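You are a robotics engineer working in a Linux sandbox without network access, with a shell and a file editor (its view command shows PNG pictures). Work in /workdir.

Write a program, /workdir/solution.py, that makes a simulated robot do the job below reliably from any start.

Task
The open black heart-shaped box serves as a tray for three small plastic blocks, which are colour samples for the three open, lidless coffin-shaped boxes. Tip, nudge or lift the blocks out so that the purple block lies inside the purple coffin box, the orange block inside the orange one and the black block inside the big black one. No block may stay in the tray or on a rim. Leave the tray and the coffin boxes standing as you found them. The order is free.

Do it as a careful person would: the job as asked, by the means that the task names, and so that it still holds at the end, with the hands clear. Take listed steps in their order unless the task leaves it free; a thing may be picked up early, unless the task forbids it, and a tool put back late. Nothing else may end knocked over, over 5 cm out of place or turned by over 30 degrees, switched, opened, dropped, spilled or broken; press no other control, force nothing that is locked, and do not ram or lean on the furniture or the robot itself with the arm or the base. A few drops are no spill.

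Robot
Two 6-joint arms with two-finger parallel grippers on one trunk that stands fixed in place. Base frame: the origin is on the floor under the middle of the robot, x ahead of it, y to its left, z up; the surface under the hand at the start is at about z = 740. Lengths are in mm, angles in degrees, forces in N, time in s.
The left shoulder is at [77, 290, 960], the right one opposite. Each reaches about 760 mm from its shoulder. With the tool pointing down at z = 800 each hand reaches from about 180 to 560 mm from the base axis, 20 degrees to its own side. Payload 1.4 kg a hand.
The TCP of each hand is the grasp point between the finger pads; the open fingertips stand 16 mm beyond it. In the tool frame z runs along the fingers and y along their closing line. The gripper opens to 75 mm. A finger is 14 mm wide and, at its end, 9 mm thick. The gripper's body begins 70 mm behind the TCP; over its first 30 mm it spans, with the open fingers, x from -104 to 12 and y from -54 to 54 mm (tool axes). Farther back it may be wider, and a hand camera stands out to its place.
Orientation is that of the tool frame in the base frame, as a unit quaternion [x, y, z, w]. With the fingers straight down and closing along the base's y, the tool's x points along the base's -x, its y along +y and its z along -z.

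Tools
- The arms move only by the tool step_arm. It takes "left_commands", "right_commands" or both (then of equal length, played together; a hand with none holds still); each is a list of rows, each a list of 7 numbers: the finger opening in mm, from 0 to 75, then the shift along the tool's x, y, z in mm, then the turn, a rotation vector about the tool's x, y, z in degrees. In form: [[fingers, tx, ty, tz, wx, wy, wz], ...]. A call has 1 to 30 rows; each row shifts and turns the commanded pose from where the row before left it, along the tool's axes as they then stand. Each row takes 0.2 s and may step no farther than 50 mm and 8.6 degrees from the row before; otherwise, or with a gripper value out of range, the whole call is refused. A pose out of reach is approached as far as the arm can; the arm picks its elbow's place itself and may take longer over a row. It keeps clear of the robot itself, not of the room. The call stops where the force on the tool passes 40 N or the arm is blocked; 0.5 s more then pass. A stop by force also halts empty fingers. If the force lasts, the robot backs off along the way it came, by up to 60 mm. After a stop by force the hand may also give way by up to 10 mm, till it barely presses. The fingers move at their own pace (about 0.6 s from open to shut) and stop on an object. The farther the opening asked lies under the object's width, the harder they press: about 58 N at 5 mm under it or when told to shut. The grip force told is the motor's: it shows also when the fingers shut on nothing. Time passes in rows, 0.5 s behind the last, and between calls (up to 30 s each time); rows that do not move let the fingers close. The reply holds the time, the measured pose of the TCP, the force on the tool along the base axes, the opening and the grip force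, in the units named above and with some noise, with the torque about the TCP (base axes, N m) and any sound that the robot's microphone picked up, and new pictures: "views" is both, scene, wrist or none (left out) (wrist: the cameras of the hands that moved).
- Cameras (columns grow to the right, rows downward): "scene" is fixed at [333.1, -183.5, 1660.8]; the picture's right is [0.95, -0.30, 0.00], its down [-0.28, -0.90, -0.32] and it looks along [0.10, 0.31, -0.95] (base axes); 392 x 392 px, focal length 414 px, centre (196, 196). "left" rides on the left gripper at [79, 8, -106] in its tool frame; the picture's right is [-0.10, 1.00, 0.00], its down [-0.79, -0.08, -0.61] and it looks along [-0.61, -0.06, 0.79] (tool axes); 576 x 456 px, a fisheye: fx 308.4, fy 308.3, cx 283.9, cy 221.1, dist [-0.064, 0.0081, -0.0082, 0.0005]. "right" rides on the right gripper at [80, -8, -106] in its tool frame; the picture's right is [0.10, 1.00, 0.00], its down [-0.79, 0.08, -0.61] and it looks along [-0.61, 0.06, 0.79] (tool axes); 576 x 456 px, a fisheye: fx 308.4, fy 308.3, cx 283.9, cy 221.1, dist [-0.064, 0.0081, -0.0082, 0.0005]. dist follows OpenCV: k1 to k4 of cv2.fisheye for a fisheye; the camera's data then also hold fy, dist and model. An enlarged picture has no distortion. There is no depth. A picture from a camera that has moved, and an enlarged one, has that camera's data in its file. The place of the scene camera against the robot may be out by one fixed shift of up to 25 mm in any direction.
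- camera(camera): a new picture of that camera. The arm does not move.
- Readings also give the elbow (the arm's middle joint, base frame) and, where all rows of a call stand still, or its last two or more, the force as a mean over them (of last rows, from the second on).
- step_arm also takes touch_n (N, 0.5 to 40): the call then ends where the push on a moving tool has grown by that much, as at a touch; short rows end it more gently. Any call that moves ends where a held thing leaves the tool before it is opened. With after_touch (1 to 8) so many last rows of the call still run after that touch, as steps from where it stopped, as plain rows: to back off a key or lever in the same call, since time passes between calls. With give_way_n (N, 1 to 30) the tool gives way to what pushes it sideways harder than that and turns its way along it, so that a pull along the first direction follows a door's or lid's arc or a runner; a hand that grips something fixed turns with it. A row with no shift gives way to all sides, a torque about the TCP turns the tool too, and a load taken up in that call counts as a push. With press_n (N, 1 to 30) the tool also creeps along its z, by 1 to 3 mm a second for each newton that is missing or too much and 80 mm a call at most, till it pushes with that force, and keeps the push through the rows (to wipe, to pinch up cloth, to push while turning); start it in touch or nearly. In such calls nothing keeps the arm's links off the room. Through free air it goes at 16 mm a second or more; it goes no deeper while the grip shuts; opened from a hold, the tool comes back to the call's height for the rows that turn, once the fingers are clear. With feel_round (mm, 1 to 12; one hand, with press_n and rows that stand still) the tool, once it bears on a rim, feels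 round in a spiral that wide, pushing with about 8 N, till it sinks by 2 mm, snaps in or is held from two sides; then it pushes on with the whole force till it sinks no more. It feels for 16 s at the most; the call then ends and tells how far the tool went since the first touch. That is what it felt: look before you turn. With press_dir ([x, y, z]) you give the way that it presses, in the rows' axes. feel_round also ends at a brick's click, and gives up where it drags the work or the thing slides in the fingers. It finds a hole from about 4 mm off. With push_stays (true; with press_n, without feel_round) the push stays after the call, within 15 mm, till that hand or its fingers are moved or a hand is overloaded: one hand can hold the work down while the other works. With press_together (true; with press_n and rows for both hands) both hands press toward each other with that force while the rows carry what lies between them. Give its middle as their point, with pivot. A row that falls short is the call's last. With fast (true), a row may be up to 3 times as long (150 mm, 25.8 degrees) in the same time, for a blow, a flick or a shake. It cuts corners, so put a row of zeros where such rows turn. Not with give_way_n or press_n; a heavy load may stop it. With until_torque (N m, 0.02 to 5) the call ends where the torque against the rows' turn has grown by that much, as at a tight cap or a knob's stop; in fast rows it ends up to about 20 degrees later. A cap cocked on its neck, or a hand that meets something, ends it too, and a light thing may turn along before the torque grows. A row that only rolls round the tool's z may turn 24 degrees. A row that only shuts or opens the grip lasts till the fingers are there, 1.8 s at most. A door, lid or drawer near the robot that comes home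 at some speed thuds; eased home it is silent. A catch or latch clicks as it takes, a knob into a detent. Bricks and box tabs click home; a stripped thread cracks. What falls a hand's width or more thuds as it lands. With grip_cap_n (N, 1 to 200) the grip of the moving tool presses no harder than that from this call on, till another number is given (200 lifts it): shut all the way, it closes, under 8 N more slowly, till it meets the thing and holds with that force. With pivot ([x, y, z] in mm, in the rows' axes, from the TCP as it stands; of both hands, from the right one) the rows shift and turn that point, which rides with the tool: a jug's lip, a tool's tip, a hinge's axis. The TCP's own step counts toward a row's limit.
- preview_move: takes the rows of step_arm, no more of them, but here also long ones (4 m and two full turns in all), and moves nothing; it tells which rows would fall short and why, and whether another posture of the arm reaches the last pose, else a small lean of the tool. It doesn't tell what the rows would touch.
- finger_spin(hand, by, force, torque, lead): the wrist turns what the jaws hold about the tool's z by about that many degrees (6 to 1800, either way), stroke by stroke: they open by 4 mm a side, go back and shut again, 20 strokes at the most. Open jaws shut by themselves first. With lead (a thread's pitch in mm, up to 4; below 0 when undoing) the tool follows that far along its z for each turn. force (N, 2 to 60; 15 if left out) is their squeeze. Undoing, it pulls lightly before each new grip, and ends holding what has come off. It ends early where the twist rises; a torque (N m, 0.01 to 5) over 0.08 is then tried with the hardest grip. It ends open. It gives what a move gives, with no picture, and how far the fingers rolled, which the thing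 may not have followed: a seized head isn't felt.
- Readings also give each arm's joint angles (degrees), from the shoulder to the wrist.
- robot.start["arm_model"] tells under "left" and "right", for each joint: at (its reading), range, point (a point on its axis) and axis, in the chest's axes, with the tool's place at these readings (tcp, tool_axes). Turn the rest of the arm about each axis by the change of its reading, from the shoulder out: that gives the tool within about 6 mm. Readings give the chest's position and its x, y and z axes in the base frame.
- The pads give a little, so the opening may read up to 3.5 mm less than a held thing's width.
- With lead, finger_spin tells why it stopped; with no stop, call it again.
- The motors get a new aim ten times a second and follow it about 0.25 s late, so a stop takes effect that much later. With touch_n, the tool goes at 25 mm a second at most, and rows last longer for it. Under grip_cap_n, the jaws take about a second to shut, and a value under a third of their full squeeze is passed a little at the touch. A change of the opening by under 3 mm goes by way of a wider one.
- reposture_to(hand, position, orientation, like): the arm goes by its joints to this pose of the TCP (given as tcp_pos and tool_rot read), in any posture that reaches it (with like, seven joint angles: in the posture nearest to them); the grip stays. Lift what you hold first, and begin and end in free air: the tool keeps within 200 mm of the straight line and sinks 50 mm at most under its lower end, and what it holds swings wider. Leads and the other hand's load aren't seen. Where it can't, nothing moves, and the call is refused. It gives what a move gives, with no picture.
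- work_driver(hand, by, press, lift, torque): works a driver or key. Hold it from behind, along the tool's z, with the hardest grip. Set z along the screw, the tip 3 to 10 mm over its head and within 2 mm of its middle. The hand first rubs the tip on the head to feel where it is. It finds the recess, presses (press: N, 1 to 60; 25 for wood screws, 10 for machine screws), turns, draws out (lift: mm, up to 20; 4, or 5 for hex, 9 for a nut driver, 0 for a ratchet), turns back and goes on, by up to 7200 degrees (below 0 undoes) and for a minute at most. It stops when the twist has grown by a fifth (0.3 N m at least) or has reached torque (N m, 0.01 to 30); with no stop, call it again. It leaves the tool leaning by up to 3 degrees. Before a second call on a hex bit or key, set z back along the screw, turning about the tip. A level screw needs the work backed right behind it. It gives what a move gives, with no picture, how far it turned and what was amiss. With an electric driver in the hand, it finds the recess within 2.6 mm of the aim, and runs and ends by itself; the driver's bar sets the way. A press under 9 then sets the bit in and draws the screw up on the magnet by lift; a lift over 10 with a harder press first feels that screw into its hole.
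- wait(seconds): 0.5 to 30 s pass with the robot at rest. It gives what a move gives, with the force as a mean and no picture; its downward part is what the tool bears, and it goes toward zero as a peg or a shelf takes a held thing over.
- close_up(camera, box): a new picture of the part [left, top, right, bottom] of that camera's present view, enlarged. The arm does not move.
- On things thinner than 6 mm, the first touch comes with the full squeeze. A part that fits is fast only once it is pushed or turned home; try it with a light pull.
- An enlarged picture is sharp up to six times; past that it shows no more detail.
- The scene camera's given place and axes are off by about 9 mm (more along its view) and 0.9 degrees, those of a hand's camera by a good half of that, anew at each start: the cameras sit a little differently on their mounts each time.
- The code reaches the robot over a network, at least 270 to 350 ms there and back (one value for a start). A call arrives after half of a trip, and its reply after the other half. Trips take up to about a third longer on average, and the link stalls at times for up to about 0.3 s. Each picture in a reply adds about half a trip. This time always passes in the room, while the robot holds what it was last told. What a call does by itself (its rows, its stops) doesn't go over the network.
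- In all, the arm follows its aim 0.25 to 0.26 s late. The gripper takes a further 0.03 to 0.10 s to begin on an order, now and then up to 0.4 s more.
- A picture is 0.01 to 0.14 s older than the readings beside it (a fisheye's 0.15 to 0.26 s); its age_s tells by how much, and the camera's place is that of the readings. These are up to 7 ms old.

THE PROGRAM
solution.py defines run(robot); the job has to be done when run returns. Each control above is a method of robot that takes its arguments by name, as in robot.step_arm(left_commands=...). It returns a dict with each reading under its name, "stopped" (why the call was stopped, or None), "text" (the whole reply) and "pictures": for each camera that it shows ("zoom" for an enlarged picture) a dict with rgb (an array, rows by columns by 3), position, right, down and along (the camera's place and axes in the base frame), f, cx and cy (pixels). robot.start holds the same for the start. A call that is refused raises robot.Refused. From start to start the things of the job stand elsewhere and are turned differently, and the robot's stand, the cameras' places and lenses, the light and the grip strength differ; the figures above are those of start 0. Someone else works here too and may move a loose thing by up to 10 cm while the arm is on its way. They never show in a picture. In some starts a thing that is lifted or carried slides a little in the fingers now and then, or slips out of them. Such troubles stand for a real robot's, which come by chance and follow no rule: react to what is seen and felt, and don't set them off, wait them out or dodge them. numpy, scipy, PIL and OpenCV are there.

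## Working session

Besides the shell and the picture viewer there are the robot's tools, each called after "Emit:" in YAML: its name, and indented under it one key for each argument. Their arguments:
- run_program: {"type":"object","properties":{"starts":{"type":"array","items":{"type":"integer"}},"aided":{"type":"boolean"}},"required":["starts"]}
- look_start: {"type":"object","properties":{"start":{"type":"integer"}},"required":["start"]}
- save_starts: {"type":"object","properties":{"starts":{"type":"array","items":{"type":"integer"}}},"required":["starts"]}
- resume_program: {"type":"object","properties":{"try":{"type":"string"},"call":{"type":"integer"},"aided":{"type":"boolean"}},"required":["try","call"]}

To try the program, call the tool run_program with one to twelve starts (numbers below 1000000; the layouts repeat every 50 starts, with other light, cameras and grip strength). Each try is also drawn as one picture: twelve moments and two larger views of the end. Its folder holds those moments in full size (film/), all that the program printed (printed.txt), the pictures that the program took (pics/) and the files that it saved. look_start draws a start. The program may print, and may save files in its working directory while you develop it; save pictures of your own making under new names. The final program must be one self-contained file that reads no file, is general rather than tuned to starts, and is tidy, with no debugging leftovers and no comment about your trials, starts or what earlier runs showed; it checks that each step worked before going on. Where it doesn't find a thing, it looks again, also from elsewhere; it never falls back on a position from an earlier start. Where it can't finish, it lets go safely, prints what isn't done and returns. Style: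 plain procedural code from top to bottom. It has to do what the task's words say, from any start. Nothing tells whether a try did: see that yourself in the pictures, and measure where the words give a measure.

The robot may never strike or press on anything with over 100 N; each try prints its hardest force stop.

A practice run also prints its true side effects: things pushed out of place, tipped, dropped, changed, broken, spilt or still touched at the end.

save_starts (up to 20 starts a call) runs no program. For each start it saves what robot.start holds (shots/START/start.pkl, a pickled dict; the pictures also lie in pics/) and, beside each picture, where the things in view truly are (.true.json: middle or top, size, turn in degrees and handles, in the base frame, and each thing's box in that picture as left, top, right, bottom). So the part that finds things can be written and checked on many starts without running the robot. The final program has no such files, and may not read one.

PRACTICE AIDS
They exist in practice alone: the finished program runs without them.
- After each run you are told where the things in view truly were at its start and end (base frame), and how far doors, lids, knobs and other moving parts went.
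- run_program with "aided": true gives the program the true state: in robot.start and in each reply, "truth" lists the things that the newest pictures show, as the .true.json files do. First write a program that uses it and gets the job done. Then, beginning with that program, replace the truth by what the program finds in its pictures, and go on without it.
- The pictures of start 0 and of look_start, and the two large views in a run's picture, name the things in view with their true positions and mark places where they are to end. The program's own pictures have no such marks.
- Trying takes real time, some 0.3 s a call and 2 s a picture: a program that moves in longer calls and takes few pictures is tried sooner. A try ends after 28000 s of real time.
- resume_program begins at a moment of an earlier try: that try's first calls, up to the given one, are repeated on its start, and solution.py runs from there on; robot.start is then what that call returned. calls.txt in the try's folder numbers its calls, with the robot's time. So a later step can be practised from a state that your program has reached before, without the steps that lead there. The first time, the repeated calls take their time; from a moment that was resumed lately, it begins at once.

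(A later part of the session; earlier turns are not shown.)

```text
truly, parts that move: tuck of the large white mailer box turns from 0 (shut) to 90 (open) degrees: 86 at the start, 86 to 86 on the way, 86 at the end; right dust flap of the large white mailer box turns from 0 (shut) to 200 (open) degrees: 125 at the start, 125 to 125 on the way, 125 at the end; lid of the large white mailer box turns from 0 (shut) to 205 (open) degrees: 192.4 at the start, 192.4 to 192.4 on the way, 192.4 at the end; left dust flap of the large white mailer box turns from 0 (shut) to 200 (open) degrees: 96 at the start, 96 to 96 on the way, 96 at the end; right dust flap of the brown mailer box turns from 0 (shut) to 200 (open) degrees: 96 at the start, 96 to 96 on the way, 96 at the end; power key of the postal scale slides from 0 (shut) to 2 (open) mm: -0 at the start, -0 to -0 on the way, -0 at the end; tuck of the brown mailer box turns from 0 (shut) to 90 (open) degrees: 78 at the start, 78 to 78 on the way, 78 at the end; lid of the brown mailer box turns from 0 (shut) to 205 (open) degrees: 104 at the start, 104 to 104 on the way, 104 at the end
The purple block is seen in its coffin box.
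The orange block is seen in its coffin box.
The black block is seen in its coffin box.

start 9733: the program ran to its end; ended at 357 s after 125 calls; force stops 0; side effects: none; picture: runs/023_start9733/film.png
truly, at the start (base frame, mm): broken-off print support middle [559.0, 50.0, 748.0], turned -45.0 degrees; coffin box middle [684.0, -58.0, 759.0], turned -131.0 degrees; broken-off print support middle [594.0, 43.0, 748.0], turned -45.0 degrees; small coffin box middle [652.0, 150.0, 755.0], turned -140.0 degrees; broken-off print support middle [566.0, 14.0, 748.0], turned -45.0 degrees; small coffin box middle [457.0, -56.0, 755.0], turned 138.0 degrees; heart box middle [567.0, 43.0, 761.0], turned -135.0 degrees; small coffin box lid middle [199.0, -407.0, 745.0], turned -135.0 degrees; right dust flap of the large white mailer box middle [538.0, -363.0, 844.0], turned to 125.0 degrees (shut 0.0, open 200.0); tuck of the large white mailer box middle [621.0, -196.0, 806.0], turned to 86.0 degrees (shut 0.0, open 90.0)
truly, at the end (base frame, mm): broken-off print support middle [696.0, -53.0, 748.0], turned -28.0 degrees; coffin box middle [684.0, -58.0, 759.0], turned -131.0 degrees; broken-off print support middle [663.0, 139.0, 748.0], turned -31.0 degrees; small coffin box middle [652.0, 150.0, 755.0], turned -140.0 degrees; broken-off print support middle [443.0, -69.0, 748.0], turned -42.0 degrees; small coffin box middle [457.0, -56.0, 755.0], turned 138.0 degrees; right dust flap of the large white mailer box middle [538.0, -363.0, 844.0], turned to 125.0 degrees (shut 0.0, open 200.0); small coffin box lid middle [199.0, -407.0, 745.0], turned -135.0 degrees; power key of the postal scale middle [332.0, -537.0, 759.0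], slid to -0.0 (shut 0.0, open 2.0); right dust flap of the brown mailer box middle [483.0, -547.0, 810.0], turned to 96.0 degrees (shut 0.0, open 200.0); tuck of the brown mailer box middle [574.0, -551.0, 884.0], turned to 78.0 degrees (shut 0.0, open 90.0); small coffin box lid middle [126.0, -480.0, 745.0], turned -135.0 degrees; lid of the large white mailer box middle [624.0, -256.0, 817.0], turned to 192.4 degrees (shut 0.0, open 205.0); lid of the brown mailer box middle [567.0, -558.0, 834.0], turned to 104.0 degrees (shut 0.0, open 205.0); postal scale tare button middle [254.0, -614.0, 759.0], slid to -0.0 (shut 0.0, open 2.0); large white mailer box middle [629.0, -361.0, 794.0], turned -177.0 degrees
truly, parts that move: right dust flap of the large white mailer box turns from 0 (shut) to 200 (open) degrees: 125 at the start, 125 to 125 on the way, 125 at the end; tuck of the large white mailer box turns from 0 (shut) to 90 (open) degrees: 86 at the start, 86 to 86 on the way, 86 at the end; power key of the postal scale slides from 0 (shut) to 2 (open) mm: -0 at the start, -0 to -0 on the way, -0 at the end; right dust flap of the brown mailer box turns from 0 (shut) to 200 (open) degrees: 96 at the start, 96 to 96 on the way, 96 at the end; tuck of the brown mailer box turns from 0 (shut) to 90 (open) degrees: 78 at the start, 78 to 78 on the way, 78 at the end; lid of the large white mailer box turns from 0 (shut) to 205 (open) degrees: 192.4 at the start, 192.4 to 192.4 on the way, 192.4 at the end; lid of the brown mailer box turns from 0 (shut) to 205 (open) degrees: 104 at the start, 104 to 104 on the way, 104 at the end; postal scale tare button slides from 0 (shut) to 2 (open) mm: -0 at the start, -0 to -0 on the way, -0 at the end
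The purple block is seen in its coffin box.
The orange block is seen in its coffin box.
The black block is seen in its coffin box.

start 10835: the program ran to its end; ended at 353 s after 119 calls; force stops 0; side effects: none; picture: runs/023_start10835/film.png
truly, at the start (base frame, mm): broken-off print support middle [523.0, 14.0, 748.0], turned -45.0 degrees; coffin box middle [652.0, -97.0, 759.0], turned -132.0 degrees; broken-off print support middle [559.0, 7.0, 748.0], turned -45.0 degrees; small coffin box middle [644.0, 71.0, 755.0], turned 48.0 degrees; broken-off print support middle [530.0, -21.0, 748.0], turned -45.0 degrees; small coffin box middle [422.0, -85.0, 755.0], turned 143.0 degrees; heart box middle [531.0, 8.0, 761.0], turned -135.0 degrees; tuck of the large white mailer box middle [586.0, -232.0, 806.0], turned to 86.0 degrees (shut 0.0, open 90.0); right dust flap of the large white mailer box middle [502.0, -399.0, 844.0], turned to 125.0 degrees (shut 0.0, open 200.0); lid of the large white mailer box middle [589.0, -291.0, 817.0], turned to 192.4 degrees (shut 0.0, open 205.0); steel rod middle [599.0, -178.0, 744.0], turned -135.0 degrees; small coffin box lid middle [164.0, -442.0, 745.0], turned -135.0 degrees; gridded measuring board middle [587.0, -352.0, 752.0], turned -130.0 degrees; large white mailer box middle [594.0, -396.0, 794.0], turned -177.0 degrees
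truly, at the end (base frame, mm): broken-off print support middle [643.0, -69.0, 748.0], turned -90.0 degrees; coffin box middle [652.0, -97.0, 759.0], turned -132.0 degrees; broken-off print support middle [639.0, 81.0, 748.0], turned -35.0 degrees; small coffin box middle [644.0, 71.0, 755.0], turned 48.0 degrees; broken-off print support middle [410.0, -97.0, 748.0], turned -50.0 degrees; small coffin box middle [422.0, -85.0, 755.0], turned 143.0 degrees; right dust flap of the large white mailer box middle [502.0, -399.0, 844.0], turned to 125.0 degrees (shut 0.0, open 200.0); small coffin box lid middle [164.0, -442.0, 745.0], turned -135.0 degrees; lid of the large white mailer box middle [589.0, -291.0, 817.0], turned to 192.4 degrees (shut 0.0, open 205.0); right dust flap of the brown mailer box middle [447.0, -582.0, 810.0], turned to 96.0 degrees (shut 0.0, open 200.0); power key of the postal scale middle [296.0, -572.0, 759.0], slid to -0.0 (shut 0.0, open 2.0); tuck of the large white mailer box middle [586.0, -232.0, 806.0], turned to 86.0 degrees (shut 0.0, open 90.0); tuck of the brown mailer box middle [538.0, -586.0, 884.0], turned to 78.0 degrees (shut 0.0, open 90.0); large white mailer box middle [594.0, -396.0, 794.0], turned -177.0 degrees; gridded measuring board middle [587.0, -352.0, 752.0], turned -130.0 degrees; lid of the brown mailer box middle [532.0, -593.0, 834.0], turned to 104.0 degrees (shut 0.0, open 205.0)
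truly, parts that move: tuck of the large white mailer box turns from 0 (shut) to 90 (open) degrees: 86 at the start, 86 to 86 on the way, 86 at the end; right dust flap of the large white mailer box turns from 0 (shut) to 200 (open) degrees: 125 at the start, 125 to 125 on the way, 125 at the end; lid of the large white mailer box turns from 0 (shut) to 205 (open) degrees: 192.4 at the start, 192.4 to 192.4 on the way, 192.4 at the end; right dust flap of the brown mailer box turns from 0 (shut) to 200 (open) degrees: 96 at the start, 96 to 96 on the way, 96 at the end; power key of the postal scale slides from 0 (shut) to 2 (open) mm: -0 at the start, -0 to -0 on the way, -0 at the end; tuck of the brown mailer box turns from 0 (shut) to 90 (open) degrees: 78 at the start, 78 to 78 on the way, 78 at the end; lid of the brown mailer box turns from 0 (shut) to 205 (open) degrees: 104 at the start, 104 to 104 on the way, 104 at the end; pill case lid turns from 0 (shut) to 115 (open) degrees: -0 at the start, -0 to -0 on the way, -0 at the end
The purple block is seen in its coffin box.
The orange block is seen in its coffin box.
The black block is seen in its coffin box.

start 11938: the program ran to its end; ended at 331 s after 116 calls; force stops 0; side effects: none; picture: runs/023_start11938/film.png
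truly, at the start (base frame, mm): broken-off print support middle [523.0, 14.0, 748.0], turned -45.0 degrees; coffin box middle [625.0, -89.0, 759.0], turned -45.0 degrees; broken-off print support middle [559.0, 7.0, 748.0], turned -45.0 degrees; small coffin box middle [647.0, 54.0, 755.0], turned 31.0 degrees; broken-off print support middle [530.0, -21.0, 748.0], turned -45.0 degrees; small coffin box middle [358.0, -140.0, 755.0], turned -127.0 degrees; tuck of the large white mailer box middle [586.0, -232.0, 806.0], turned to 86.0 degrees (shut 0.0, open 90.0); right dust flap of the large white mailer box middle [502.0, -399.0, 844.0], turned to 125.0 degrees (shut 0.0, open 200.0); heart box middle [531.0, 8.0, 761.0], turned -135.0 degrees; lid of the large white mailer box middle [589.0, -291.0, 817.0], turned to 192.4 degrees (shut 0.0, open 205.0); steel rod middle [599.0, -178.0, 744.0], turned -135.0 degrees; small coffin box lid middle [164.0, -442.0, 745.0], turned -135.0 degrees; gridded measuring board middle [587.0, -352.0, 752.0], turned -130.0 degrees; large white mailer box middle [594.0, -396.0, 794.0], turned -177.0 degrees
truly, at the end (base frame, mm): broken-off print support middle [640.0, -79.0, 749.0], turned -167.0 degrees; coffin box middle [625.0, -89.0, 759.0], turned -45.0 degrees; broken-off print support middle [652.0, 72.0, 748.0], turned -46.0 degrees; small coffin box middle [647.0, 54.0, 755.0], turned 31.0 degrees; broken-off print support middle [367.0, -148.0, 749.0], turned 27.0 degrees; small coffin box middle [358.0, -140.0, 755.0], turned -127.0 degrees; right dust flap of the large white mailer box middle [502.0, -399.0, 844.0], turned to 125.0 degrees (shut 0.0, open 200.0); small coffin box lid middle [164.0, -442.0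, 745.0], turned -135.0 degrees; lid of the large white mailer box middle [589.0, -291.0, 817.0], turned to 192.4 degrees (shut 0.0, open 205.0); right dust flap of the brown mailer box middle [447.0, -582.0, 810.0], turned to 96.0 degrees (shut 0.0, open 200.0); power key of the postal scale middle [296.0, -572.0, 759.0], slid to -0.0 (shut 0.0, open 2.0); tuck of the large white mailer box middle [586.0, -232.0, 806.0], turned to 86.0 degrees (shut 0.0, open 90.0); tuck of the brown mailer box middle [538.0, -586.0, 884.0], turned to 78.0 degrees (shut 0.0, open 90.0); large white mailer box middle [594.0, -396.0, 794.0], turned -177.0 degrees; gridded measuring board middle [587.0, -352.0, 752.0], turned -130.0 degrees; lid of the brown mailer box middle [532.0, -593.0, 834.0], turned to 104.0 degrees (shut 0.0, open 205.0)
truly, parts that move: tuck of the large white mailer box turns from 0 (shut) to 90 (open) degrees: 86 at the start, 86 to 86 on the way, 86 at the end; right dust flap of the large white mailer box turns from 0 (shut) to 200 (open) degrees: 125 at the start, 125 to 125 on the way, 125 at the end; lid of the large white mailer box turns from 0 (shut) to 205 (open) degrees: 192.4 at the start, 192.4 to 192.4 on the way, 192.4 at the end; right dust flap of the brown mailer box turns from 0 (shut) to 200 (open) degrees: 96 at the start, 96 to 96 on the way, 96 at the end; power key of the postal scale slides from 0 (shut) to 2 (open) mm: -0 at the start, -0 to -0 on the way, -0 at the end; tuck of the brown mailer box turns from 0 (shut) to 90 (open) degrees: 78 at the start, 78 to 78 on the way, 78 at the end; lid of the brown mailer box turns from 0 (shut) to 205 (open) degrees: 104 at the start, 104 to 104 on the way, 104 at the end; pill case lid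 turns from 0 (shut) to 115 (open) degrees: -0 at the start, -0 to -0 on the way, -0 at the end
The purple block is seen in its coffin box.
The orange block is seen in its coffin box.
The black block is seen in its coffin box.

start 12044: the program ran to its end; ended at 324 s after 106 calls; force stops 0; side effects: none; picture: runs/023_start12044/film.png
truly, at the start (base frame, mm): broken-off print support middle [453.0, 14.0, 748.0], turned -45.0 degrees; coffin box middle [588.0, -87.0, 759.0], turned -139.0 degrees; broken-off print support middle [488.0, 7.0, 748.0], turned -45.0 degrees; small coffin box middle [566.0, 73.0, 755.0], turned 32.0 degrees; broken-off print support middle [460.0, -21.0, 748.0], turned -45.0 degrees; small coffin box middle [287.0, -148.0, 755.0], turned 93.0 degrees; heart box middle [461.0, 8.0, 761.0], turned -135.0 degrees; tuck of the large white mailer box middle [515.0, -232.0, 806.0], turned to 86.0 degrees (shut 0.0, open 90.0); lid of the large white mailer box middle [518.0, -291.0, 817.0], turned to 192.4 degrees (shut 0.0, open 205.0); right dust flap of the large white mailer box middle [432.0, -399.0, 844.0], turned to 125.0 degrees (shut 0.0, open 200.0); steel rod middle [528.0, -178.0, 744.0], turned -135.0 degrees; sticky note pack middle [641.0, 132.0, 744.0], turned -135.0 degrees; ghost earrings on card middle [657.0, 183.0, 747.0], turned -135.0 degrees; skull charm middle [676.0, 80.0, 743.0], turned -135.0 degrees
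truly, at the end (base frame, mm): broken-off print support middle [600.0, -88.0, 748.0], turned 4.0 degrees; coffin box middle [588.0, -87.0, 759.0], turned -139.0 degrees; broken-off print support middle [560.0, 87.0, 748.0], turned -61.0 degrees; small coffin box middle [567.0, 73.0, 755.0], turned 32.0 degrees; broken-off print support middle [266.0, -142.0, 748.0], turned -32.0 degrees; small coffin box middle [287.0, -148.0, 755.0], turned 93.0 degrees; right dust flap of the large white mailer box middle [432.0, -399.0, 844.0], turned to 125.0 degrees (shut 0.0, open 200.0); lid of the large white mailer box middle [518.0, -291.0, 817.0], turned to 192.4 degrees (shut 0.0, open 205.0); tuck of the large white mailer box middle [515.0, -232.0, 806.0], turned to 86.0 degrees (shut 0.0, open 90.0); large white mailer box middle [523.0, -396.0, 794.0], turned -177.0 degrees; tuck of the brown mailer box middle [468.0, -586.0, 884.0], turned to 78.0 degrees (shut 0.0, open 90.0); right dust flap of the brown mailer box middle [377.0, -582.0, 810.0], turned to 96.0 degrees (shut 0.0, open 200.0); gridded measuring board middle [516.0, -352.0, 752.0], turned -130.0 degrees; left dust flap of the large white mailer box middle [605.0, -391.0, 848.0], turned to 96.0 degrees (shut 0.0, open 200.0); lid of the brown mailer box middle [461.0, -593.0, 834.0], turned to 104.0 degrees (shut 0.0, open 205.0); power key of the postal scale middle [226.0, -572.0, 759.0], slid to -0.0 (shut 0.0, open 2.0)
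truly, parts that move: tuck of the large white mailer box turns from 0 (shut) to 90 (open) degrees: 86 at the start, 86 to 86 on the way, 86 at the end; lid of the large white mailer box turns from 0 (shut) to 205 (open) degrees: 192.4 at the start, 192.4 to 192.4 on the way, 192.4 at the end; right dust flap of the large white mailer box turns from 0 (shut) to 200 (open) degrees: 125 at the start, 125 to 125 on the way, 125 at the end; tuck of the brown mailer box turns from 0 (shut) to 90 (open) degrees: 78 at the start, 78 to 78 on the way, 78 at the end; right dust flap of the brown mailer box turns from 0 (shut) to 200 (open) degrees: 96 at the start, 96 to 96 on the way, 96 at the end; left dust flap of the large white mailer box turns from 0 (shut) to 200 (open) degrees: 96 at the start, 96 to 96 on the way, 96 at the end; lid of the brown mailer box turns from 0 (shut) to 205 (open) degrees: 104 at the start, 104 to 104 on the way, 104 at the end; power key of the postal scale slides from 0 (shut) to 2 (open) mm: -0 at the start, -0 to -0 on the way, -0 at the end
The purple block is seen in its coffin box.
The orange block is seen in its coffin box.
The black block is seen in its coffin box.
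```

```bash
cd /workdir; md5sum solution.py dev/core.py; wc -l solution.py; ls runs | tail -20; grep -c reposture runs/023_start*/calls.txt; for d in runs/023_start*; do echo "== $d"; tail -8 $d/printed.txt; done
```

```text
de1ed0cff7a26f846512b0815aa36d84  solution.py
de1ed0cff7a26f846512b0815aa36d84  dev/core.py
1305 solution.py
021_start46
021_start47
021_start48
021_start49
021_start5330
021_start728
021_start77734
021_start9031
022_start49
022_start99
023_start10835
023_start11938
023_start12044
023_start3103
023_start4208
023_start5312
023_start6415
023_start7523
023_start8631
023_start9733
runs/023_start10835/calls.txt:5
runs/023_start11938/calls.txt:5
runs/023_start12044/calls.txt:5
runs/023_start3103/calls.txt:5
runs/023_start4208/calls.txt:6
runs/023_start5312/calls.txt:5
runs/023_start6415/calls.txt:5
runs/023_start7523/calls.txt:5
runs/023_start8631/calls.txt:5
runs/023_start9733/calls.txt:5
== runs/023_start10835
The purple block is seen in its coffin box.
The orange block is seen in its coffin box.
The black block is seen in its coffin box.
== runs/023_start11938
The purple block is seen in its coffin box.
The orange block is seen in its coffin box.
The black block is seen in its coffin box.
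== runs/023_start12044
The purple block is seen in its coffin box.
The orange block is seen in its coffin box.
The black block is seen in its coffin box.
== runs/023_start3103
The purple block is seen in its coffin box.
The orange block is seen in its coffin box.
The black block is seen in its coffin box.
== runs/023_start4208
The purple block is seen in its coffin box.
The orange block is seen in its coffin box.
The black block is seen in its coffin box.
== runs/023_start5312
The purple block is seen in its coffin box.
The orange block is seen in its coffin box.
The black block is seen in its coffin box.
== runs/023_start6415
The purple block is seen in its coffin box.
The orange block is seen in its coffin box.
The black block is seen in its coffin box.
== runs/023_start7523
The purple block is seen in its coffin box.
The orange block is seen in its coffin box.
The black block is seen in its coffin box.
== runs/023_start8631
The purple block is seen in its coffin box.
The orange block is seen in its coffin box.
The black block is seen in its coffin box.
== runs/023_start9733
The purple block is seen in its coffin box.
The orange block is seen in its coffin box.
The black block is seen in its coffin box.
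```

```bash
cd /workdir; cat solution.py | head -400
```

```text
"""Lifts the three blocks out of the heart-shaped tray, each into the coffin box of its colour.

The scene camera maps the boxes and blocks. Before each grasp and each release the hand's
camera is fitted to the edges of the mapped boxes, which tells where the fingers truly are.
A block with no room round it is first nudged into the open. After every try the hands
withdraw and the scene is mapped anew, so a block that has slipped is found and fetched again.
Lengths are in mm; angles are in radians unless a name or a note says degrees.
"""
from functools import partial
from itertools import product

import cv2
import numpy as np
from scipy import ndimage
from scipy.spatial.transform import Rotation

TABLE = 740.0
FLOOR = TABLE + 3.0                     # inside a box
WALL = 2.9
CARRY = TABLE + 62.0                    # the hand's lowest point while it travels
CLUTTER = TABLE + 47.0                  # wrist and camera stay above this
WORKPLACE = np.array([500.0, 0.0])
COLOURS = ("purple", "orange", "black")
SIDES = {"left": 1, "right": -1}

# Each box: its colour, height and outer outline (anticlockwise).
BOXES = {
    "tray": ("black", 42.0, np.array([
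        (20.9, -59.2), (28.6, -49.2), (36.2, -39.4), (43.5, -29.5), (50.3, -19.3), (56.3, -8.9),
        (60.8, 1.9), (62.8, 13.1), (61.7, 24.4), (57.3, 35.3), (49.7, 44.8), (39.6, 51.9),
        (28.1, 56.5), (16.0, 58.1), (4.2, 56.2), (-6.1, 50.6), (-13.0, 41.5), (-22.5, 49.0),
        (-34.4, 51.0), (-46.0, 48.0), (-55.4, 40.5), (-61.1, 30.2), (-62.4, 18.4), (-60.0, 6.5),
        (-55.1, -4.8), (-48.5, -15.4), (-40.6, -25.0), (-31.9, -33.6), (-22.5, -41.4),
        (-12.5, -47.9), (-1.8, -53.0), (9.4, -56.6)])),
    "purple": ("purple", 30.7, np.array([
        (-7.1, -56.7), (26.5, -52.7), (26.3, 28.1), (10.5, 56.2), (-18.9, 52.8), (-27.2, 21.1)])),
    "orange": ("orange", 30.4, np.array([
        (-19.3, -53.6), (14.3, -54.8), (26.9, 23.5), (16.2, 53.8), (-13.3, 54.9), (-26.4, 25.7)])),
    "black": ("black", 38.0, np.array([
        (-35.9, -61.1), (10.2, -63.8), (37.9, 28.3), (23.0, 59.8), (-13.5, 63.7), (-36.3, 36.0)])),
}
# Length, width and height of a block lying flat, on its side and on its end.
BLOCK_SIZES = ((25.6, 12.7, 10.0), (25.6, 9.7, 13.0), (12.7, 9.7, 26.0))
# Sections of a finger in the tool frame: z, x of its back edge, thickness there and in front.
FINGER = np.array([(16, -7, 6, 6), (11, -11, 8, 8), (5.5, -21, 11, 9), (0, -31, 16.5, 10.5),
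                   (-6, -38, 18, 12.5), (-20, -56, 23, 19), (-55, -100, 38, 38), (-70, -104, 40, 40)])
FINGER_FRONT = 8.5
JOINTS = [0, 1, 3, 4, 5, 6]
# Degrees kept from the joints' limits. The elbow stays well bent: an arm that is nearly
# straight sags and swings.
PLAN_MARGINS = np.array([6, 6, 34, 6, 6, 6])
MOVE_MARGINS = np.array([2.5, 2.5, 26, 2.5, 2.5, 2.5])
# About how far friction keeps each moving joint behind its aim.
JOINT_LAG = np.radians([0.15, 0.8, 0.5, 0.35, 0.25, 0.3])
GRIP_FORCE = 25
BOX_SEEN = 0.6                          # share of a box's edges that a picture has to confirm
BLOCK_SEEN = 0.6
BLOCK_SURE = 0.8
EASY_GRASP = 3.5                        # a dearer grasp leaves the fingers next to no room
TRIES = 10                              # for each block


# ---------------------------------------------------------------- geometry

def rot(vector):
    return Rotation.from_rotvec(vector).as_matrix()


def rotvec(matrix):
    return Rotation.from_matrix(matrix).as_rotvec()


def rot2(angle):
    return np.array([[np.cos(angle), -np.sin(angle)], [np.sin(angle), np.cos(angle)]])


def norm(v):
    return np.linalg.norm(v, axis=-1)


def unit(v):
    return v / np.maximum(norm(v), 1e-9)[..., None]


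def ramp(x, zero, one):
    return np.clip((x - zero) / (one - zero), 0, 1)


def tool_axes(angles):
    """Tool frames for (heading, lean of the tips that way, sideways lean), in degrees."""
    leaning = Rotation.from_euler("ZYX", np.multiply(angles, [1, -1, 1]), degrees=True)
    return leaning.as_matrix() @ np.diag([-1.0, 1.0, -1.0])


def sample(image, uv, border=0):
    """The image's values at the pixels uv, of any shape."""
    flat = np.asarray(uv, np.float32).reshape(-1, 2)
    grid = np.pad(flat, ((0, 2048 - len(flat) % 2048), (0, 0))).reshape(-1, 2048, 2)
    values = cv2.remap(image, grid, None, cv2.INTER_LINEAR, borderValue=border)
    return values.reshape(-1, *image.shape[2:])[:len(flat)].reshape(uv.shape[:-1] + image.shape[2:])


def make_box(name, pose):
    colour, height, outline = BOXES[name]
    return dict(name=name, colour=colour, outline=outline, base=TABLE, height=height,
                pose=np.array(pose, float), hollow=True)


def make_block(colour, size, base, pose, holder):
    outline = np.array([(-1, -1), (1, -1), (1, 1), (-1, 1)]) * size[:2] / 2
    return dict(colour=colour, size=size, outline=outline, base=base, height=size[2],
                pose=np.array(pose, float), hollow=False, holder=holder)


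def to_local(thing, points):
    return (points[..., :2] - thing["pose"][:2]) @ rot2(thing["pose"][2])


def to_world(thing, points):
    xy = points[..., :2] @ rot2(thing["pose"][2]).T + thing["pose"][:2]
    return np.concatenate([xy, points[..., 2:] + thing["base"]], -1)


def carried_along(old, new, point):
    """Where a point of a box lies, seen from above, once the box has gone from old to new."""
    return rot2(new["pose"][2]) @ to_local(old, point) + new["pose"][:2]


def corners(thing, height):
    return to_world(thing, np.insert(thing["outline"], 2, height, axis=1))


DISTANCE_MAPS = {}


def outside(thing, points):
    """How far the points lie outside the thing's outline, seen from above; negative inside."""
    key = thing["outline"].tobytes()
    if key not in DISTANCE_MAPS:
        mask = np.zeros((1281, 1281), np.uint8)
        cv2.fillPoly(mask, [np.int32((thing["outline"] * 4 + 640) * 16)], 1, shift=4)
        DISTANCE_MAPS[key] = (cv2.distanceTransform(1 - mask, cv2.DIST_L2, 0)
                              - cv2.distanceTransform(mask, cv2.DIST_L2, 0)) / 4
    return sample(DISTANCE_MAPS[key], to_local(thing, points) * 4 + 640, 100)


# ---------------------------------------------------------------- pictures

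def make_view(picture):
    """A picture with its camera; "free" marks the pixels that show the room."""
    rgb = picture["rgb"].astype(np.float32)
    view = dict(rgb=rgb, eye=np.array(picture["position"], float),
                axes=np.array([picture["right"], picture["down"], picture["along"]], float),
                focal=np.array([picture["f"], picture.get("fy", picture["f"])]),
                centre=np.array([picture["cx"], picture["cy"]]) - 0.5, dist=picture.get("dist"),
                free=np.ones(rgb.shape[:2], np.float32), maps={})
    if view["dist"] is not None:
        pixels = np.dstack(np.indices(rgb.shape[:2])[::-1])
        view["free"] *= norm(pixels - view["centre"]) < 0.99 * view["focal"][0]
    return view


def moved_view(view, turn, shift):
    """The same picture with its camera turned about the origin and then shifted."""
    return dict(view, eye=turn @ view["eye"] + shift, axes=view["axes"] @ turn.T)


def project(view, points):
    ray = (points - view["eye"]) @ view["axes"].T
    if view["dist"] is None:
        return ray[..., :2] / np.maximum(ray[..., 2:], 1e-3) * view["focal"] + view["centre"]
    angle = np.minimum(np.arctan2(norm(ray[..., :2]), ray[..., 2]), 1.3)
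    bent = angle * np.polyval([*view["dist"][::-1], 1], angle ** 2)
    return unit(ray[..., :2]) * bent[..., None] * view["focal"] + view["centre"]


def level_grid(centre, offsets, z):
    """A square of points at height z; columns run along x and rows along y."""
    x, y = np.meshgrid(centre[0] + offsets, centre[1] + offsets)
    return np.dstack([x, y, np.full(x.shape, z)])


def mask_hand(view, position, axes, width):
    """Takes the gripper's body and fingers out of the view's free pixels."""
    parts = [list(product((-104, 14), np.linspace(-70, 70, 7), (-66, -104)))]
    for sign, k in product((-1, 1), range(len(FINGER) - 1)):
        parts.append([(x, sign * (width / 2 + y), z) for z, back, _, thick in FINGER[k:k + 2]
                      for x in (back, FINGER_FRONT) for y in (0, thick)])
    mask = np.zeros(view["free"].shape, np.uint8)
    for part in parts:
        uv = project(view, np.array(part, float) @ axes.T + position)
        cv2.fillConvexPoly(mask, cv2.convexHull(np.int32(np.clip(uv, -5000, 5000))), 1)
    size = 2 * int(view["focal"][0] * 0.012) + 1
    mask = cv2.dilate(mask, cv2.getStructuringElement(cv2.MORPH_ELLIPSE, (size, size)))
    view["free"] = view["free"] * (1 - mask)


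def likeness(view, colour):
    """How much each pixel looks like that colour, from 0 to 1."""
    if not view["maps"]:
        rgb = cv2.GaussianBlur(view["rgb"], (0, 0), 0.7)
        grey = rgb.min(2)
        white = rgb[grey >= np.percentile(grey, 92)].mean(0) + 1
        r, g, b = np.moveaxis(rgb * (white.mean() / white) + 4, 2, 0)
        view["maps"].update(
            orange=(ramp((r - b) / r, 0.3, 0.55) * ramp(g / r, 0.85, 0.7)
                    * ramp((g - b) / r, -0.02, 0.1) * ramp(r, 25, 50)),
            glinting_orange=ramp(r - b, 25, 50) * ramp(g - b, 0, 15),
            purple=(ramp((b - g) / b, 0.15, 0.35) * ramp(r / b, 1.1, 0.9)
                    * ramp((r - g) / b, -0.1, 0.03) * ramp(b, 12, 25)),
            black=ramp(np.max([r, g, b], 0) / max(white.mean(), 120), 0.7, 0.15))
    return view["maps"][colour].astype(np.float32)


# ---------------------------------------------------------------- finding boxes

def silhouettes(view, name, centre, radius, yaws):
    """Rough poses at which the box would match a patch of its colour, best first."""
    colour, height, _ = BOXES[name]
    eye, mid, step = view["eye"], TABLE + height / 2, 2.5
    like = likeness(view, colour) * view["free"]
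    tiles = int(np.ceil(radius / (0.14 * norm(eye - [*centre, mid]))))
    half = radius / tiles
    found = []
    for offset in product((2 * np.arange(tiles) - tiles + 1) * half, repeat=2):
        spot = centre + offset
        slant = norm(spot - eye[:2]) / max(eye[2] - mid, 1)
        if slant > 4 or eye[2] - mid < height or norm(offset) > radius + half:
            continue
        k, m = int((85 + 30 * slant) / step), int(half / step) + 1
        uv = project(view, level_grid(spot, np.arange(-k - m, k + m + 1) * step, mid))
        plan, seen = sample(like, uv), sample(view["free"], uv)
        if plan[k - 10:10 - k, k - 10:10 - k].max() < 0.5:
            continue
        for yaw in yaws:
            mask = np.zeros((2 * k + 1, 2 * k + 1), np.uint8)
            for level in np.linspace(0, height, 5):
                ring = corners(make_box(name, [*spot, yaw]), level) - eye
                xy = eye[:2] + ring[:, :2] * (mid - eye[2]) / ring[:, 2:]
                cv2.fillPoly(mask, [np.int32(((xy - spot) / step + k) * 16)], 1, shift=4)
            depth, gap = (cv2.distanceTransform(a, cv2.DIST_L2, 3) * step for a in (mask, 1 - mask))
            means, covers = [], []
            for weights in (mask * np.where(depth < 9, 1, 0.3), (gap > step) & (gap < 9 + step)):
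                weights = np.float32(weights / weights.sum())
                covers.append(cv2.matchTemplate(seen, weights, cv2.TM_CCORR))
                means.append(cv2.matchTemplate(plan, weights, cv2.TM_CCORR)
                             / np.maximum(covers[-1], 0.05))
            score = (means[0] - means[1]) * ramp(np.minimum(*covers), 0.2, 0.55)
            i, j = np.unravel_index(score.argmax(), score.shape)
            found.append((score[i, j], np.array([*(spot + np.array([j - m, i - m]) * step), yaw])))
    poses = []
    for score, pose in sorted(found, key=lambda item: -item[0]):
        if score > 0.2 and all(norm(pose[:2] - other[:2]) > 25 or np.cos(pose[2] - other[2]) < 0.8
                               for other in poses):
            poses.append(pose)
    return poses


def hidden(points, eye, boxes):
    """Whether a wall of one of the boxes stands between each point and the eye."""
    rays = points[:, None] + unit(eye - points)[:, None] * np.arange(4, 140, 1.6)[:, None]
    blocked = np.zeros(len(points), bool)
    for box in boxes:
        gap = outside(box, rays)
        below_rim = rays[..., 2] < TABLE + box["height"] - 0.7
        blocked |= (below_rim & (gap < -0.5) & (gap > 0.4 - WALL)).any(1)
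    return blocked


def box_edges(box, eye):
    """Points on the edges that face the eye.

    Rows hold the point, the edge's direction, the way into the material, and the kind of edge:
    1 against the background, 0 a crease, -1 the inner rim.
    """
    outline, height = box["outline"], box["height"]
    sides = np.roll(outline, -1, 0) - outline
    along = unit(sides)
    out = along[:, ::-1] * [1, -1]
    facing = ((to_local(box, eye) - outline) * out).sum(1) > 0
    rows = []
    for i, length in enumerate(norm(sides)):
        count = max(1, round(length / 5))
        for share in (np.arange(count) + 0.5) / count:
            p = outline[i] + along[i] * (1.5 + share * (length - 3))
            rows.append([*p, height, *along[i], 0, *-out[i], 0, not facing[i]])
            rows.append([*(p - out[i] * WALL), height, *along[i], 0, *out[i], 0, -1])
            if facing[i]:
                rows.append([*p, 0, *along[i], 0, *-out[i], 0, 1])
        bend, flank = -along[i] @ out[i - 1], facing[i] != facing[i - 1]
        if bend > 0 and (flank or (facing[i] and bend > 0.35)):
            rows += [[*outline[i], z, 0, 0, 1, *-unit(out[i] + out[i - 1]), 0, flank]
                     for z in np.arange(2.5, height - 2, 5)]
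    return np.array(rows, float)


def fingertips(width):
    """The fingertips in the tool frame, as a thing whose edges can be fitted."""
    rows = []
    for sign in (-1, 1):
        a, b, c, d, e = (np.array([x, sign * (width / 2 + y), z]) for x, y, z in (
            (6, 0, 16), (6, 2.7, 16), (6, 8.4, -14), (-6.7, 0, 16), (-31.2, 0.6, -14)))
        for start, end, count, inward in ((a, b, 4, (0, 0, -1)), (b, c, 16, (0, -sign, 0)),
                                          (a, d, 6, (0, sign, 0)), (d, e, 12, (0, sign, 0))):
            rows += [[*point, *unit(end - start), *inward, 1]
                     for point in np.linspace(start, end, count + 2)[1:-1]]
    return dict(edges=np.array(rows), pose=np.zeros(3), base=0, colour="black")


def find_edges(view, thing, boxes, reach):
    """For each visible edge point of the thing, the picture's strongest edges within reach."""
    rows = thing["edges"] if "edges" in thing else box_edges(thing, view["eye"])
    points = to_world(thing, rows[:, :3])
    uv = project(view, points)
    along, inward = (project(view, to_world(thing, rows[:, :3] + rows[:, k:k + 3])) - uv
                     for k in (3, 6))
    scale = max(float(np.median(norm(along))), 0.05)
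    along = unit(along)
    across = along[:, ::-1] * [1, -1]
    depth = (across * inward).sum(1)
    across *= -np.sign(depth)[:, None]
    distinct = (rows[:, 9] >= 0) | (np.abs(depth) * WALL > 3)
    shown = (sample(view["free"], uv) > 0.9) & ~hidden(points, view["eye"], boxes)
    use = distinct & shown
    kind, points, uv, along, across = (a[use] for a in (rows[:, 9], points, uv, along, across))

    span = int(min(reach * scale, 60)) + 6
    steps = np.arange(-span, span + 1.0)
    strip = np.linspace(-1, 1, 5) * max(1.5, scale * (1 if "edges" in thing else 2))
    pixels = (uv[:, None, None] + across[:, None, None] * steps[:, None, None]
              + along[:, None, None] * strip[:, None])
    profile = ndimage.gaussian_filter1d(sample(view["rgb"], pixels).mean(2), 0.8, axis=1)
    like = sample(likeness(view, thing["colour"]), pixels).mean(2)
    jump = norm(profile[:, 2:] - profile[:, :-2])
    before, here, after = jump[:, 1:-3], jump[:, 2:-2], jump[:, 3:-1]
    contrast = (here / (profile[:, 3:-3].mean(2) + 25)) ** 2
    fades = ramp(like[:, 1:-5] - like[:, 5:-1], 0, 0.4) * (kind == 1)[:, None]
    merit = contrast / (contrast + 0.01) * (here >= before) * (here > after) * (0.6 + 0.4 * fades)
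    curve = np.minimum(before - 2 * here + after, -1e-6)
    offset = steps[3:-3] + np.clip(0.5 * (before - after) / curve, -1, 1)
    best = np.argsort(-merit, axis=1)[:, :6]
    slope = [((project(view, points + 0.1 * e) - uv) * across).sum(1) / 0.1 for e in np.eye(3)]
    return dict(points=points, kind=kind, slope=np.stack(slope, 1), seen=shown[distinct].mean(),
                offset=np.take_along_axis(offset, best, 1), merit=np.take_along_axis(merit, best, 1),
                scale=np.full(len(uv), scale), noise=np.full(len(uv), max(0.8, 0.45 * scale)))


def support(view, thing, boxes):
    """The share of the thing's edges that the picture confirms; less if few are in view."""
    marks = find_edges(view, thing, boxes, 1.5)
    if len(marks["points"]) < 12:
        return 0.0
    hits = marks["merit"] * np.exp(-0.5 * (marks["offset"] / (1.3 * marks["noise"][:, None])) ** 2)
    share = hits.max(1).sum() / np.where(marks["kind"] == 1, 1, 0.45).sum()
    return float(share * ramp(marks["seen"], 0.1, 0.4))


def fit(view, things, boxes, pivot, sway, plays, reach, tries):
    """Brings the things' edges onto the picture's by moving both them and the camera.

    sway is the camera's likely error (degrees about pivot, mm sideways, mm up) and plays hold
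    each thing's (mm, degrees). The things' poses are changed in place. Returns the camera's
    correction as the turn and shift of moved_view.
    """
    size = 6 + 3 * len(things)
    spread = np.r_[[np.radians(sway[0])] * 3, sway[1], sway[1], sway[2],
                   np.ravel([(mm, mm, np.radians(degrees)) for mm, degrees in plays])]
    state, turn, shift = np.zeros(size), np.eye(3), np.zeros(3)
    poses = [thing["pose"] for thing in things]
    rng = np.random.default_rng(0)
    for span, count in ((reach, tries), (reach / 2.5, tries // 3), (1.5, 1)):
        marks = [find_edges(moved_view(view, turn, shift), thing, boxes, span) for thing in things]
        parts = []
        for k, (thing, mark) in enumerate(zip(things, marks)):
            points, slope = mark["points"], mark["slope"]
            part = np.zeros((len(points), size))
            part[:, :3] = -np.cross(points - pivot - state[3:6], slope)
            part[:, 3:6] = -slope
            part[:, 6 + 3 * k:8 + 3 * k] = slope[:, :2]
            part[:, 8 + 3 * k] = np.cross(points - [*thing["pose"][:2], 0], slope)[:, 2]
            parts.append(part * spread)
        jac = np.vstack(parts)
        if len(jac) < 10:
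            break
        offset, merit, scale, noise = (np.concatenate([mark[key] for mark in marks])
                                       for key in ("offset", "merit", "scale", "noise"))
        squares = (jac[:, :, None] * jac[:, None, :]).reshape(len(jac), -1)
        in_mm = jac / scale[:, None]
        scatter = np.linalg.inv(np.eye(size) + in_mm.T @ in_mm / len(jac) / (span / 4) ** 2)
        guesses = rng.multivariate_normal(np.zeros(size), scatter, count)
        guesses[0] = 0
        for blur in np.geomspace(max(span / 3.5, 0.5), 0.4, 7):
            width = np.maximum(blur * scale, noise)
            misses = (offset - (guesses @ jac.T)[..., None]) / width[:, None]
            pull = merit * np.exp(-0.5 * misses ** 2)
            weight = pull.max(2) / width ** 2
            wanted = (weight * offset[np.arange(len(jac)), pull.argmax(2)]) @ jac - state / spread
            normal = (weight @ squares).reshape(-1, size, size) + np.eye(size)
            guesses = np.linalg.solve(normal, wanted[..., None])[..., 0]
        misses = (offset - (guesses @ jac.T)[..., None]) / (1.3 * noise[:, None])
```

```bash
cd /workdir; ls runs/023_start4208 runs/023_start4208/film; wc -l runs/023_start*/calls.txt; cut -c1-170 runs/023_start4208/calls.txt; ls runs/023_start4208/pics | grep png | tr '\n' ' '
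```

```text
runs/023_start4208:
calls.txt
film
film.png
pics
printed.txt
solution.py

runs/023_start4208/film:
00_0s.png
01_26s.png
02_57s.png
03_81s.png
04_103s.png
05_136s.png
06_156s.png
07_190s.png
08_240s.png
09_283s.png
10_349s.png
11_384s.png
  119 runs/023_start10835/calls.txt
  116 runs/023_start11938/calls.txt
  106 runs/023_start12044/calls.txt
  108 runs/023_start3103/calls.txt
  126 runs/023_start4208/calls.txt
  109 runs/023_start5312/calls.txt
  111 runs/023_start6415/calls.txt
  121 runs/023_start7523/calls.txt
  112 runs/023_start8631/calls.txt
  125 runs/023_start9733/calls.txt
 1153 total
1 1.3 s reposture_to
2 2.8 s reposture_to
3 3.2 s camera
4 5.0 s close_up
5 7.3 s close_up
6 9.6 s close_up
7 11.6 s close_up
8 25.7 s step_arm
9 27.7 s step_arm
10 28.1 s camera
11 28.6 s close_up
12 29.3 s camera
13 39.4 s step_arm
14 39.7 s camera
15 40.7 s close_up
16 48.4 s step_arm
17 50.8 s step_arm
18 53.1 s step_arm
19 56.6 s step_arm
20 57.0 s camera
21 59.9 s step_arm
22 60.2 s camera
23 63.8 s step_arm
24 66.7 s step_arm
25 68.7 s step_arm
26 73.8 s step_arm
27 74.2 s camera
28 78.5 s step_arm
29 80.6 s step_arm
30 83.6 s step_arm
31 84.0 s camera
32 86.6 s step_arm
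33 88.9 s step_arm
34 91.1 s step_arm
35 91.5 s camera
36 94.6 s step_arm
37 97.3 s step_arm
38 99.4 s step_arm
39 103.2 s step_arm
40 104.7 s reposture_to
41 105.0 s camera
42 106.2 s close_up
43 108.1 s close_up
44 110.0 s close_up
45 112.0 s close_up
46 136.2 s step_arm
47 136.6 s camera
48 137.5 s close_up
49 147.8 s step_arm
50 150.1 s step_arm
51 153.6 s step_arm
52 155.9 s step_arm
53 157.9 s step_arm
54 160.0 s step_arm
55 160.3 s camera
56 163.5 s step_arm
57 165.6 s step_arm
58 165.9 s camera
59 169.1 s step_arm
60 172.0 s step_arm
61 174.1 s step_arm
62 179.7 s step_arm
63 180.1 s camera
64 184.5 s step_arm
65 187.6 s step_arm
66 189.7 s step_arm
67 190.0 s camera
68 193.0 s step_arm
69 195.5 s step_arm
70 199.0 s step_arm
71 200.5 s reposture_to
72 200.8 s camera
73 202.3 s close_up
74 204.7 s close_up
75 206.9 s close_up
76 209.4 s close_up
77 239.9 s step_arm
78 240.2 s camera
79 241.3 s close_up
80 252.2 s step_arm
81 255.6 s step_arm
82 257.6 s step_arm
83 260.9 s step_arm
84 261.2 s camera
85 264.3 s step_arm
86 266.6 s step_arm
87 268.6 s step_arm
88 269.0 s camera
89 272.5 s step_arm
90 274.8 s step_arm
91 277.6 s step_arm
92 281.3 s step_arm
93 282.8 s reposture_to
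94 283.2 s camera
95 284.3 s close_up
96 286.2 s close_up
97 288.1 s close_up
98 290.0 s close_up
99 313.0 s step_arm
100 313.3 s camera
101 314.5 s close_up
102 327.2 s step_arm
103 330.4 s step_arm
104 332.7 s step_arm
105 336.0 s step_arm
106 336.3 s camera
107 339.6 s step_arm
108 341.7 s step_arm
109 342.0 s camera
110 345.5 s step_arm
111 348.4 s step_arm
112 350.6 s step_arm
113 356.3 s step_arm
114 356.6 s camera
115 361.4 s step_arm
116 364.3 s step_arm
117 364.6 s camera
118 367.7 s step_arm
119 370.0 s step_arm
120 374.4 s step_arm
121 375.9 s reposture_to
122 376.2 s camera
123 377.3 s close_up
124 379.3 s close_up
125 381.0 s close_up
126 383.2 s close_up
000_left.png 000_right.png 000_scene.png 003_scene.png 004_zoom.png 005_zoom.png 006_zoom.png 008_zoom.png 012_left.png 013_zoom.png 014_left.png 017_left.png 018_zoom.png 025_left.png 027_left.png 034_left.png 039_left.png 044_left.png 052_scene.png 053_zoom.png 054_zoom.png 055_zoom.png 056_zoom.png 060_left.png 061_zoom.png 070_left.png 074_left.png 080_left.png 085_left.png 091_scene.png 092_zoom.png 093_zoom.png 094_zoom.png 095_zoom.png 098_left.png 099_zoom.png 105_left.png 109_left.png 116_scene.png 117_zoom.png 118_zoom.png 119_zoom.png 120_zoom.png 123_left.png 124_zoom.png 130_left.png 133_left.png 139_left.png 142_left.png 148_scene.png 149_zoom.png 150_zoom.png 151_zoom.png 152_zoom.png 
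```

```bash
cd /workdir; cat > /tmp/ends.py <<'E'
import glob
from PIL import Image, ImageDraw
ds=sorted(glob.glob('runs/023_start*'))
W=400
sheet=Image.new('RGB',(W*4,W*3),'white')
for i,d in enumerate(ds):
    f=sorted(glob.glob(d+'/film/*.png'))[-1]
    im=Image.open(f).convert('RGB'); print(f,im.size)
    im=im.crop((120,0,520,400))
    ImageDraw.Draw(im).text((5,5),d.split('_')[-1],fill='red')
    sheet.paste(im,((i%4)*W,(i//4)*W))
sheet.save('/workdir/dev/ends023.png')
E
python3 /tmp/ends.py
```

```text
runs/023_start10835/film/11_353s.png (640, 400)
runs/023_start11938/film/11_331s.png (640, 400)
runs/023_start12044/film/11_324s.png (640, 400)
runs/023_start3103/film/11_322s.png (640, 400)
runs/023_start4208/film/11_384s.png (640, 400)
runs/023_start5312/film/11_327s.png (640, 400)
runs/023_start6415/film/11_350s.png (640, 400)
runs/023_start7523/film/11_358s.png (640, 400)
runs/023_start8631/film/11_330s.png (640, 400)
runs/023_start9733/film/11_357s.png (640, 400)
```

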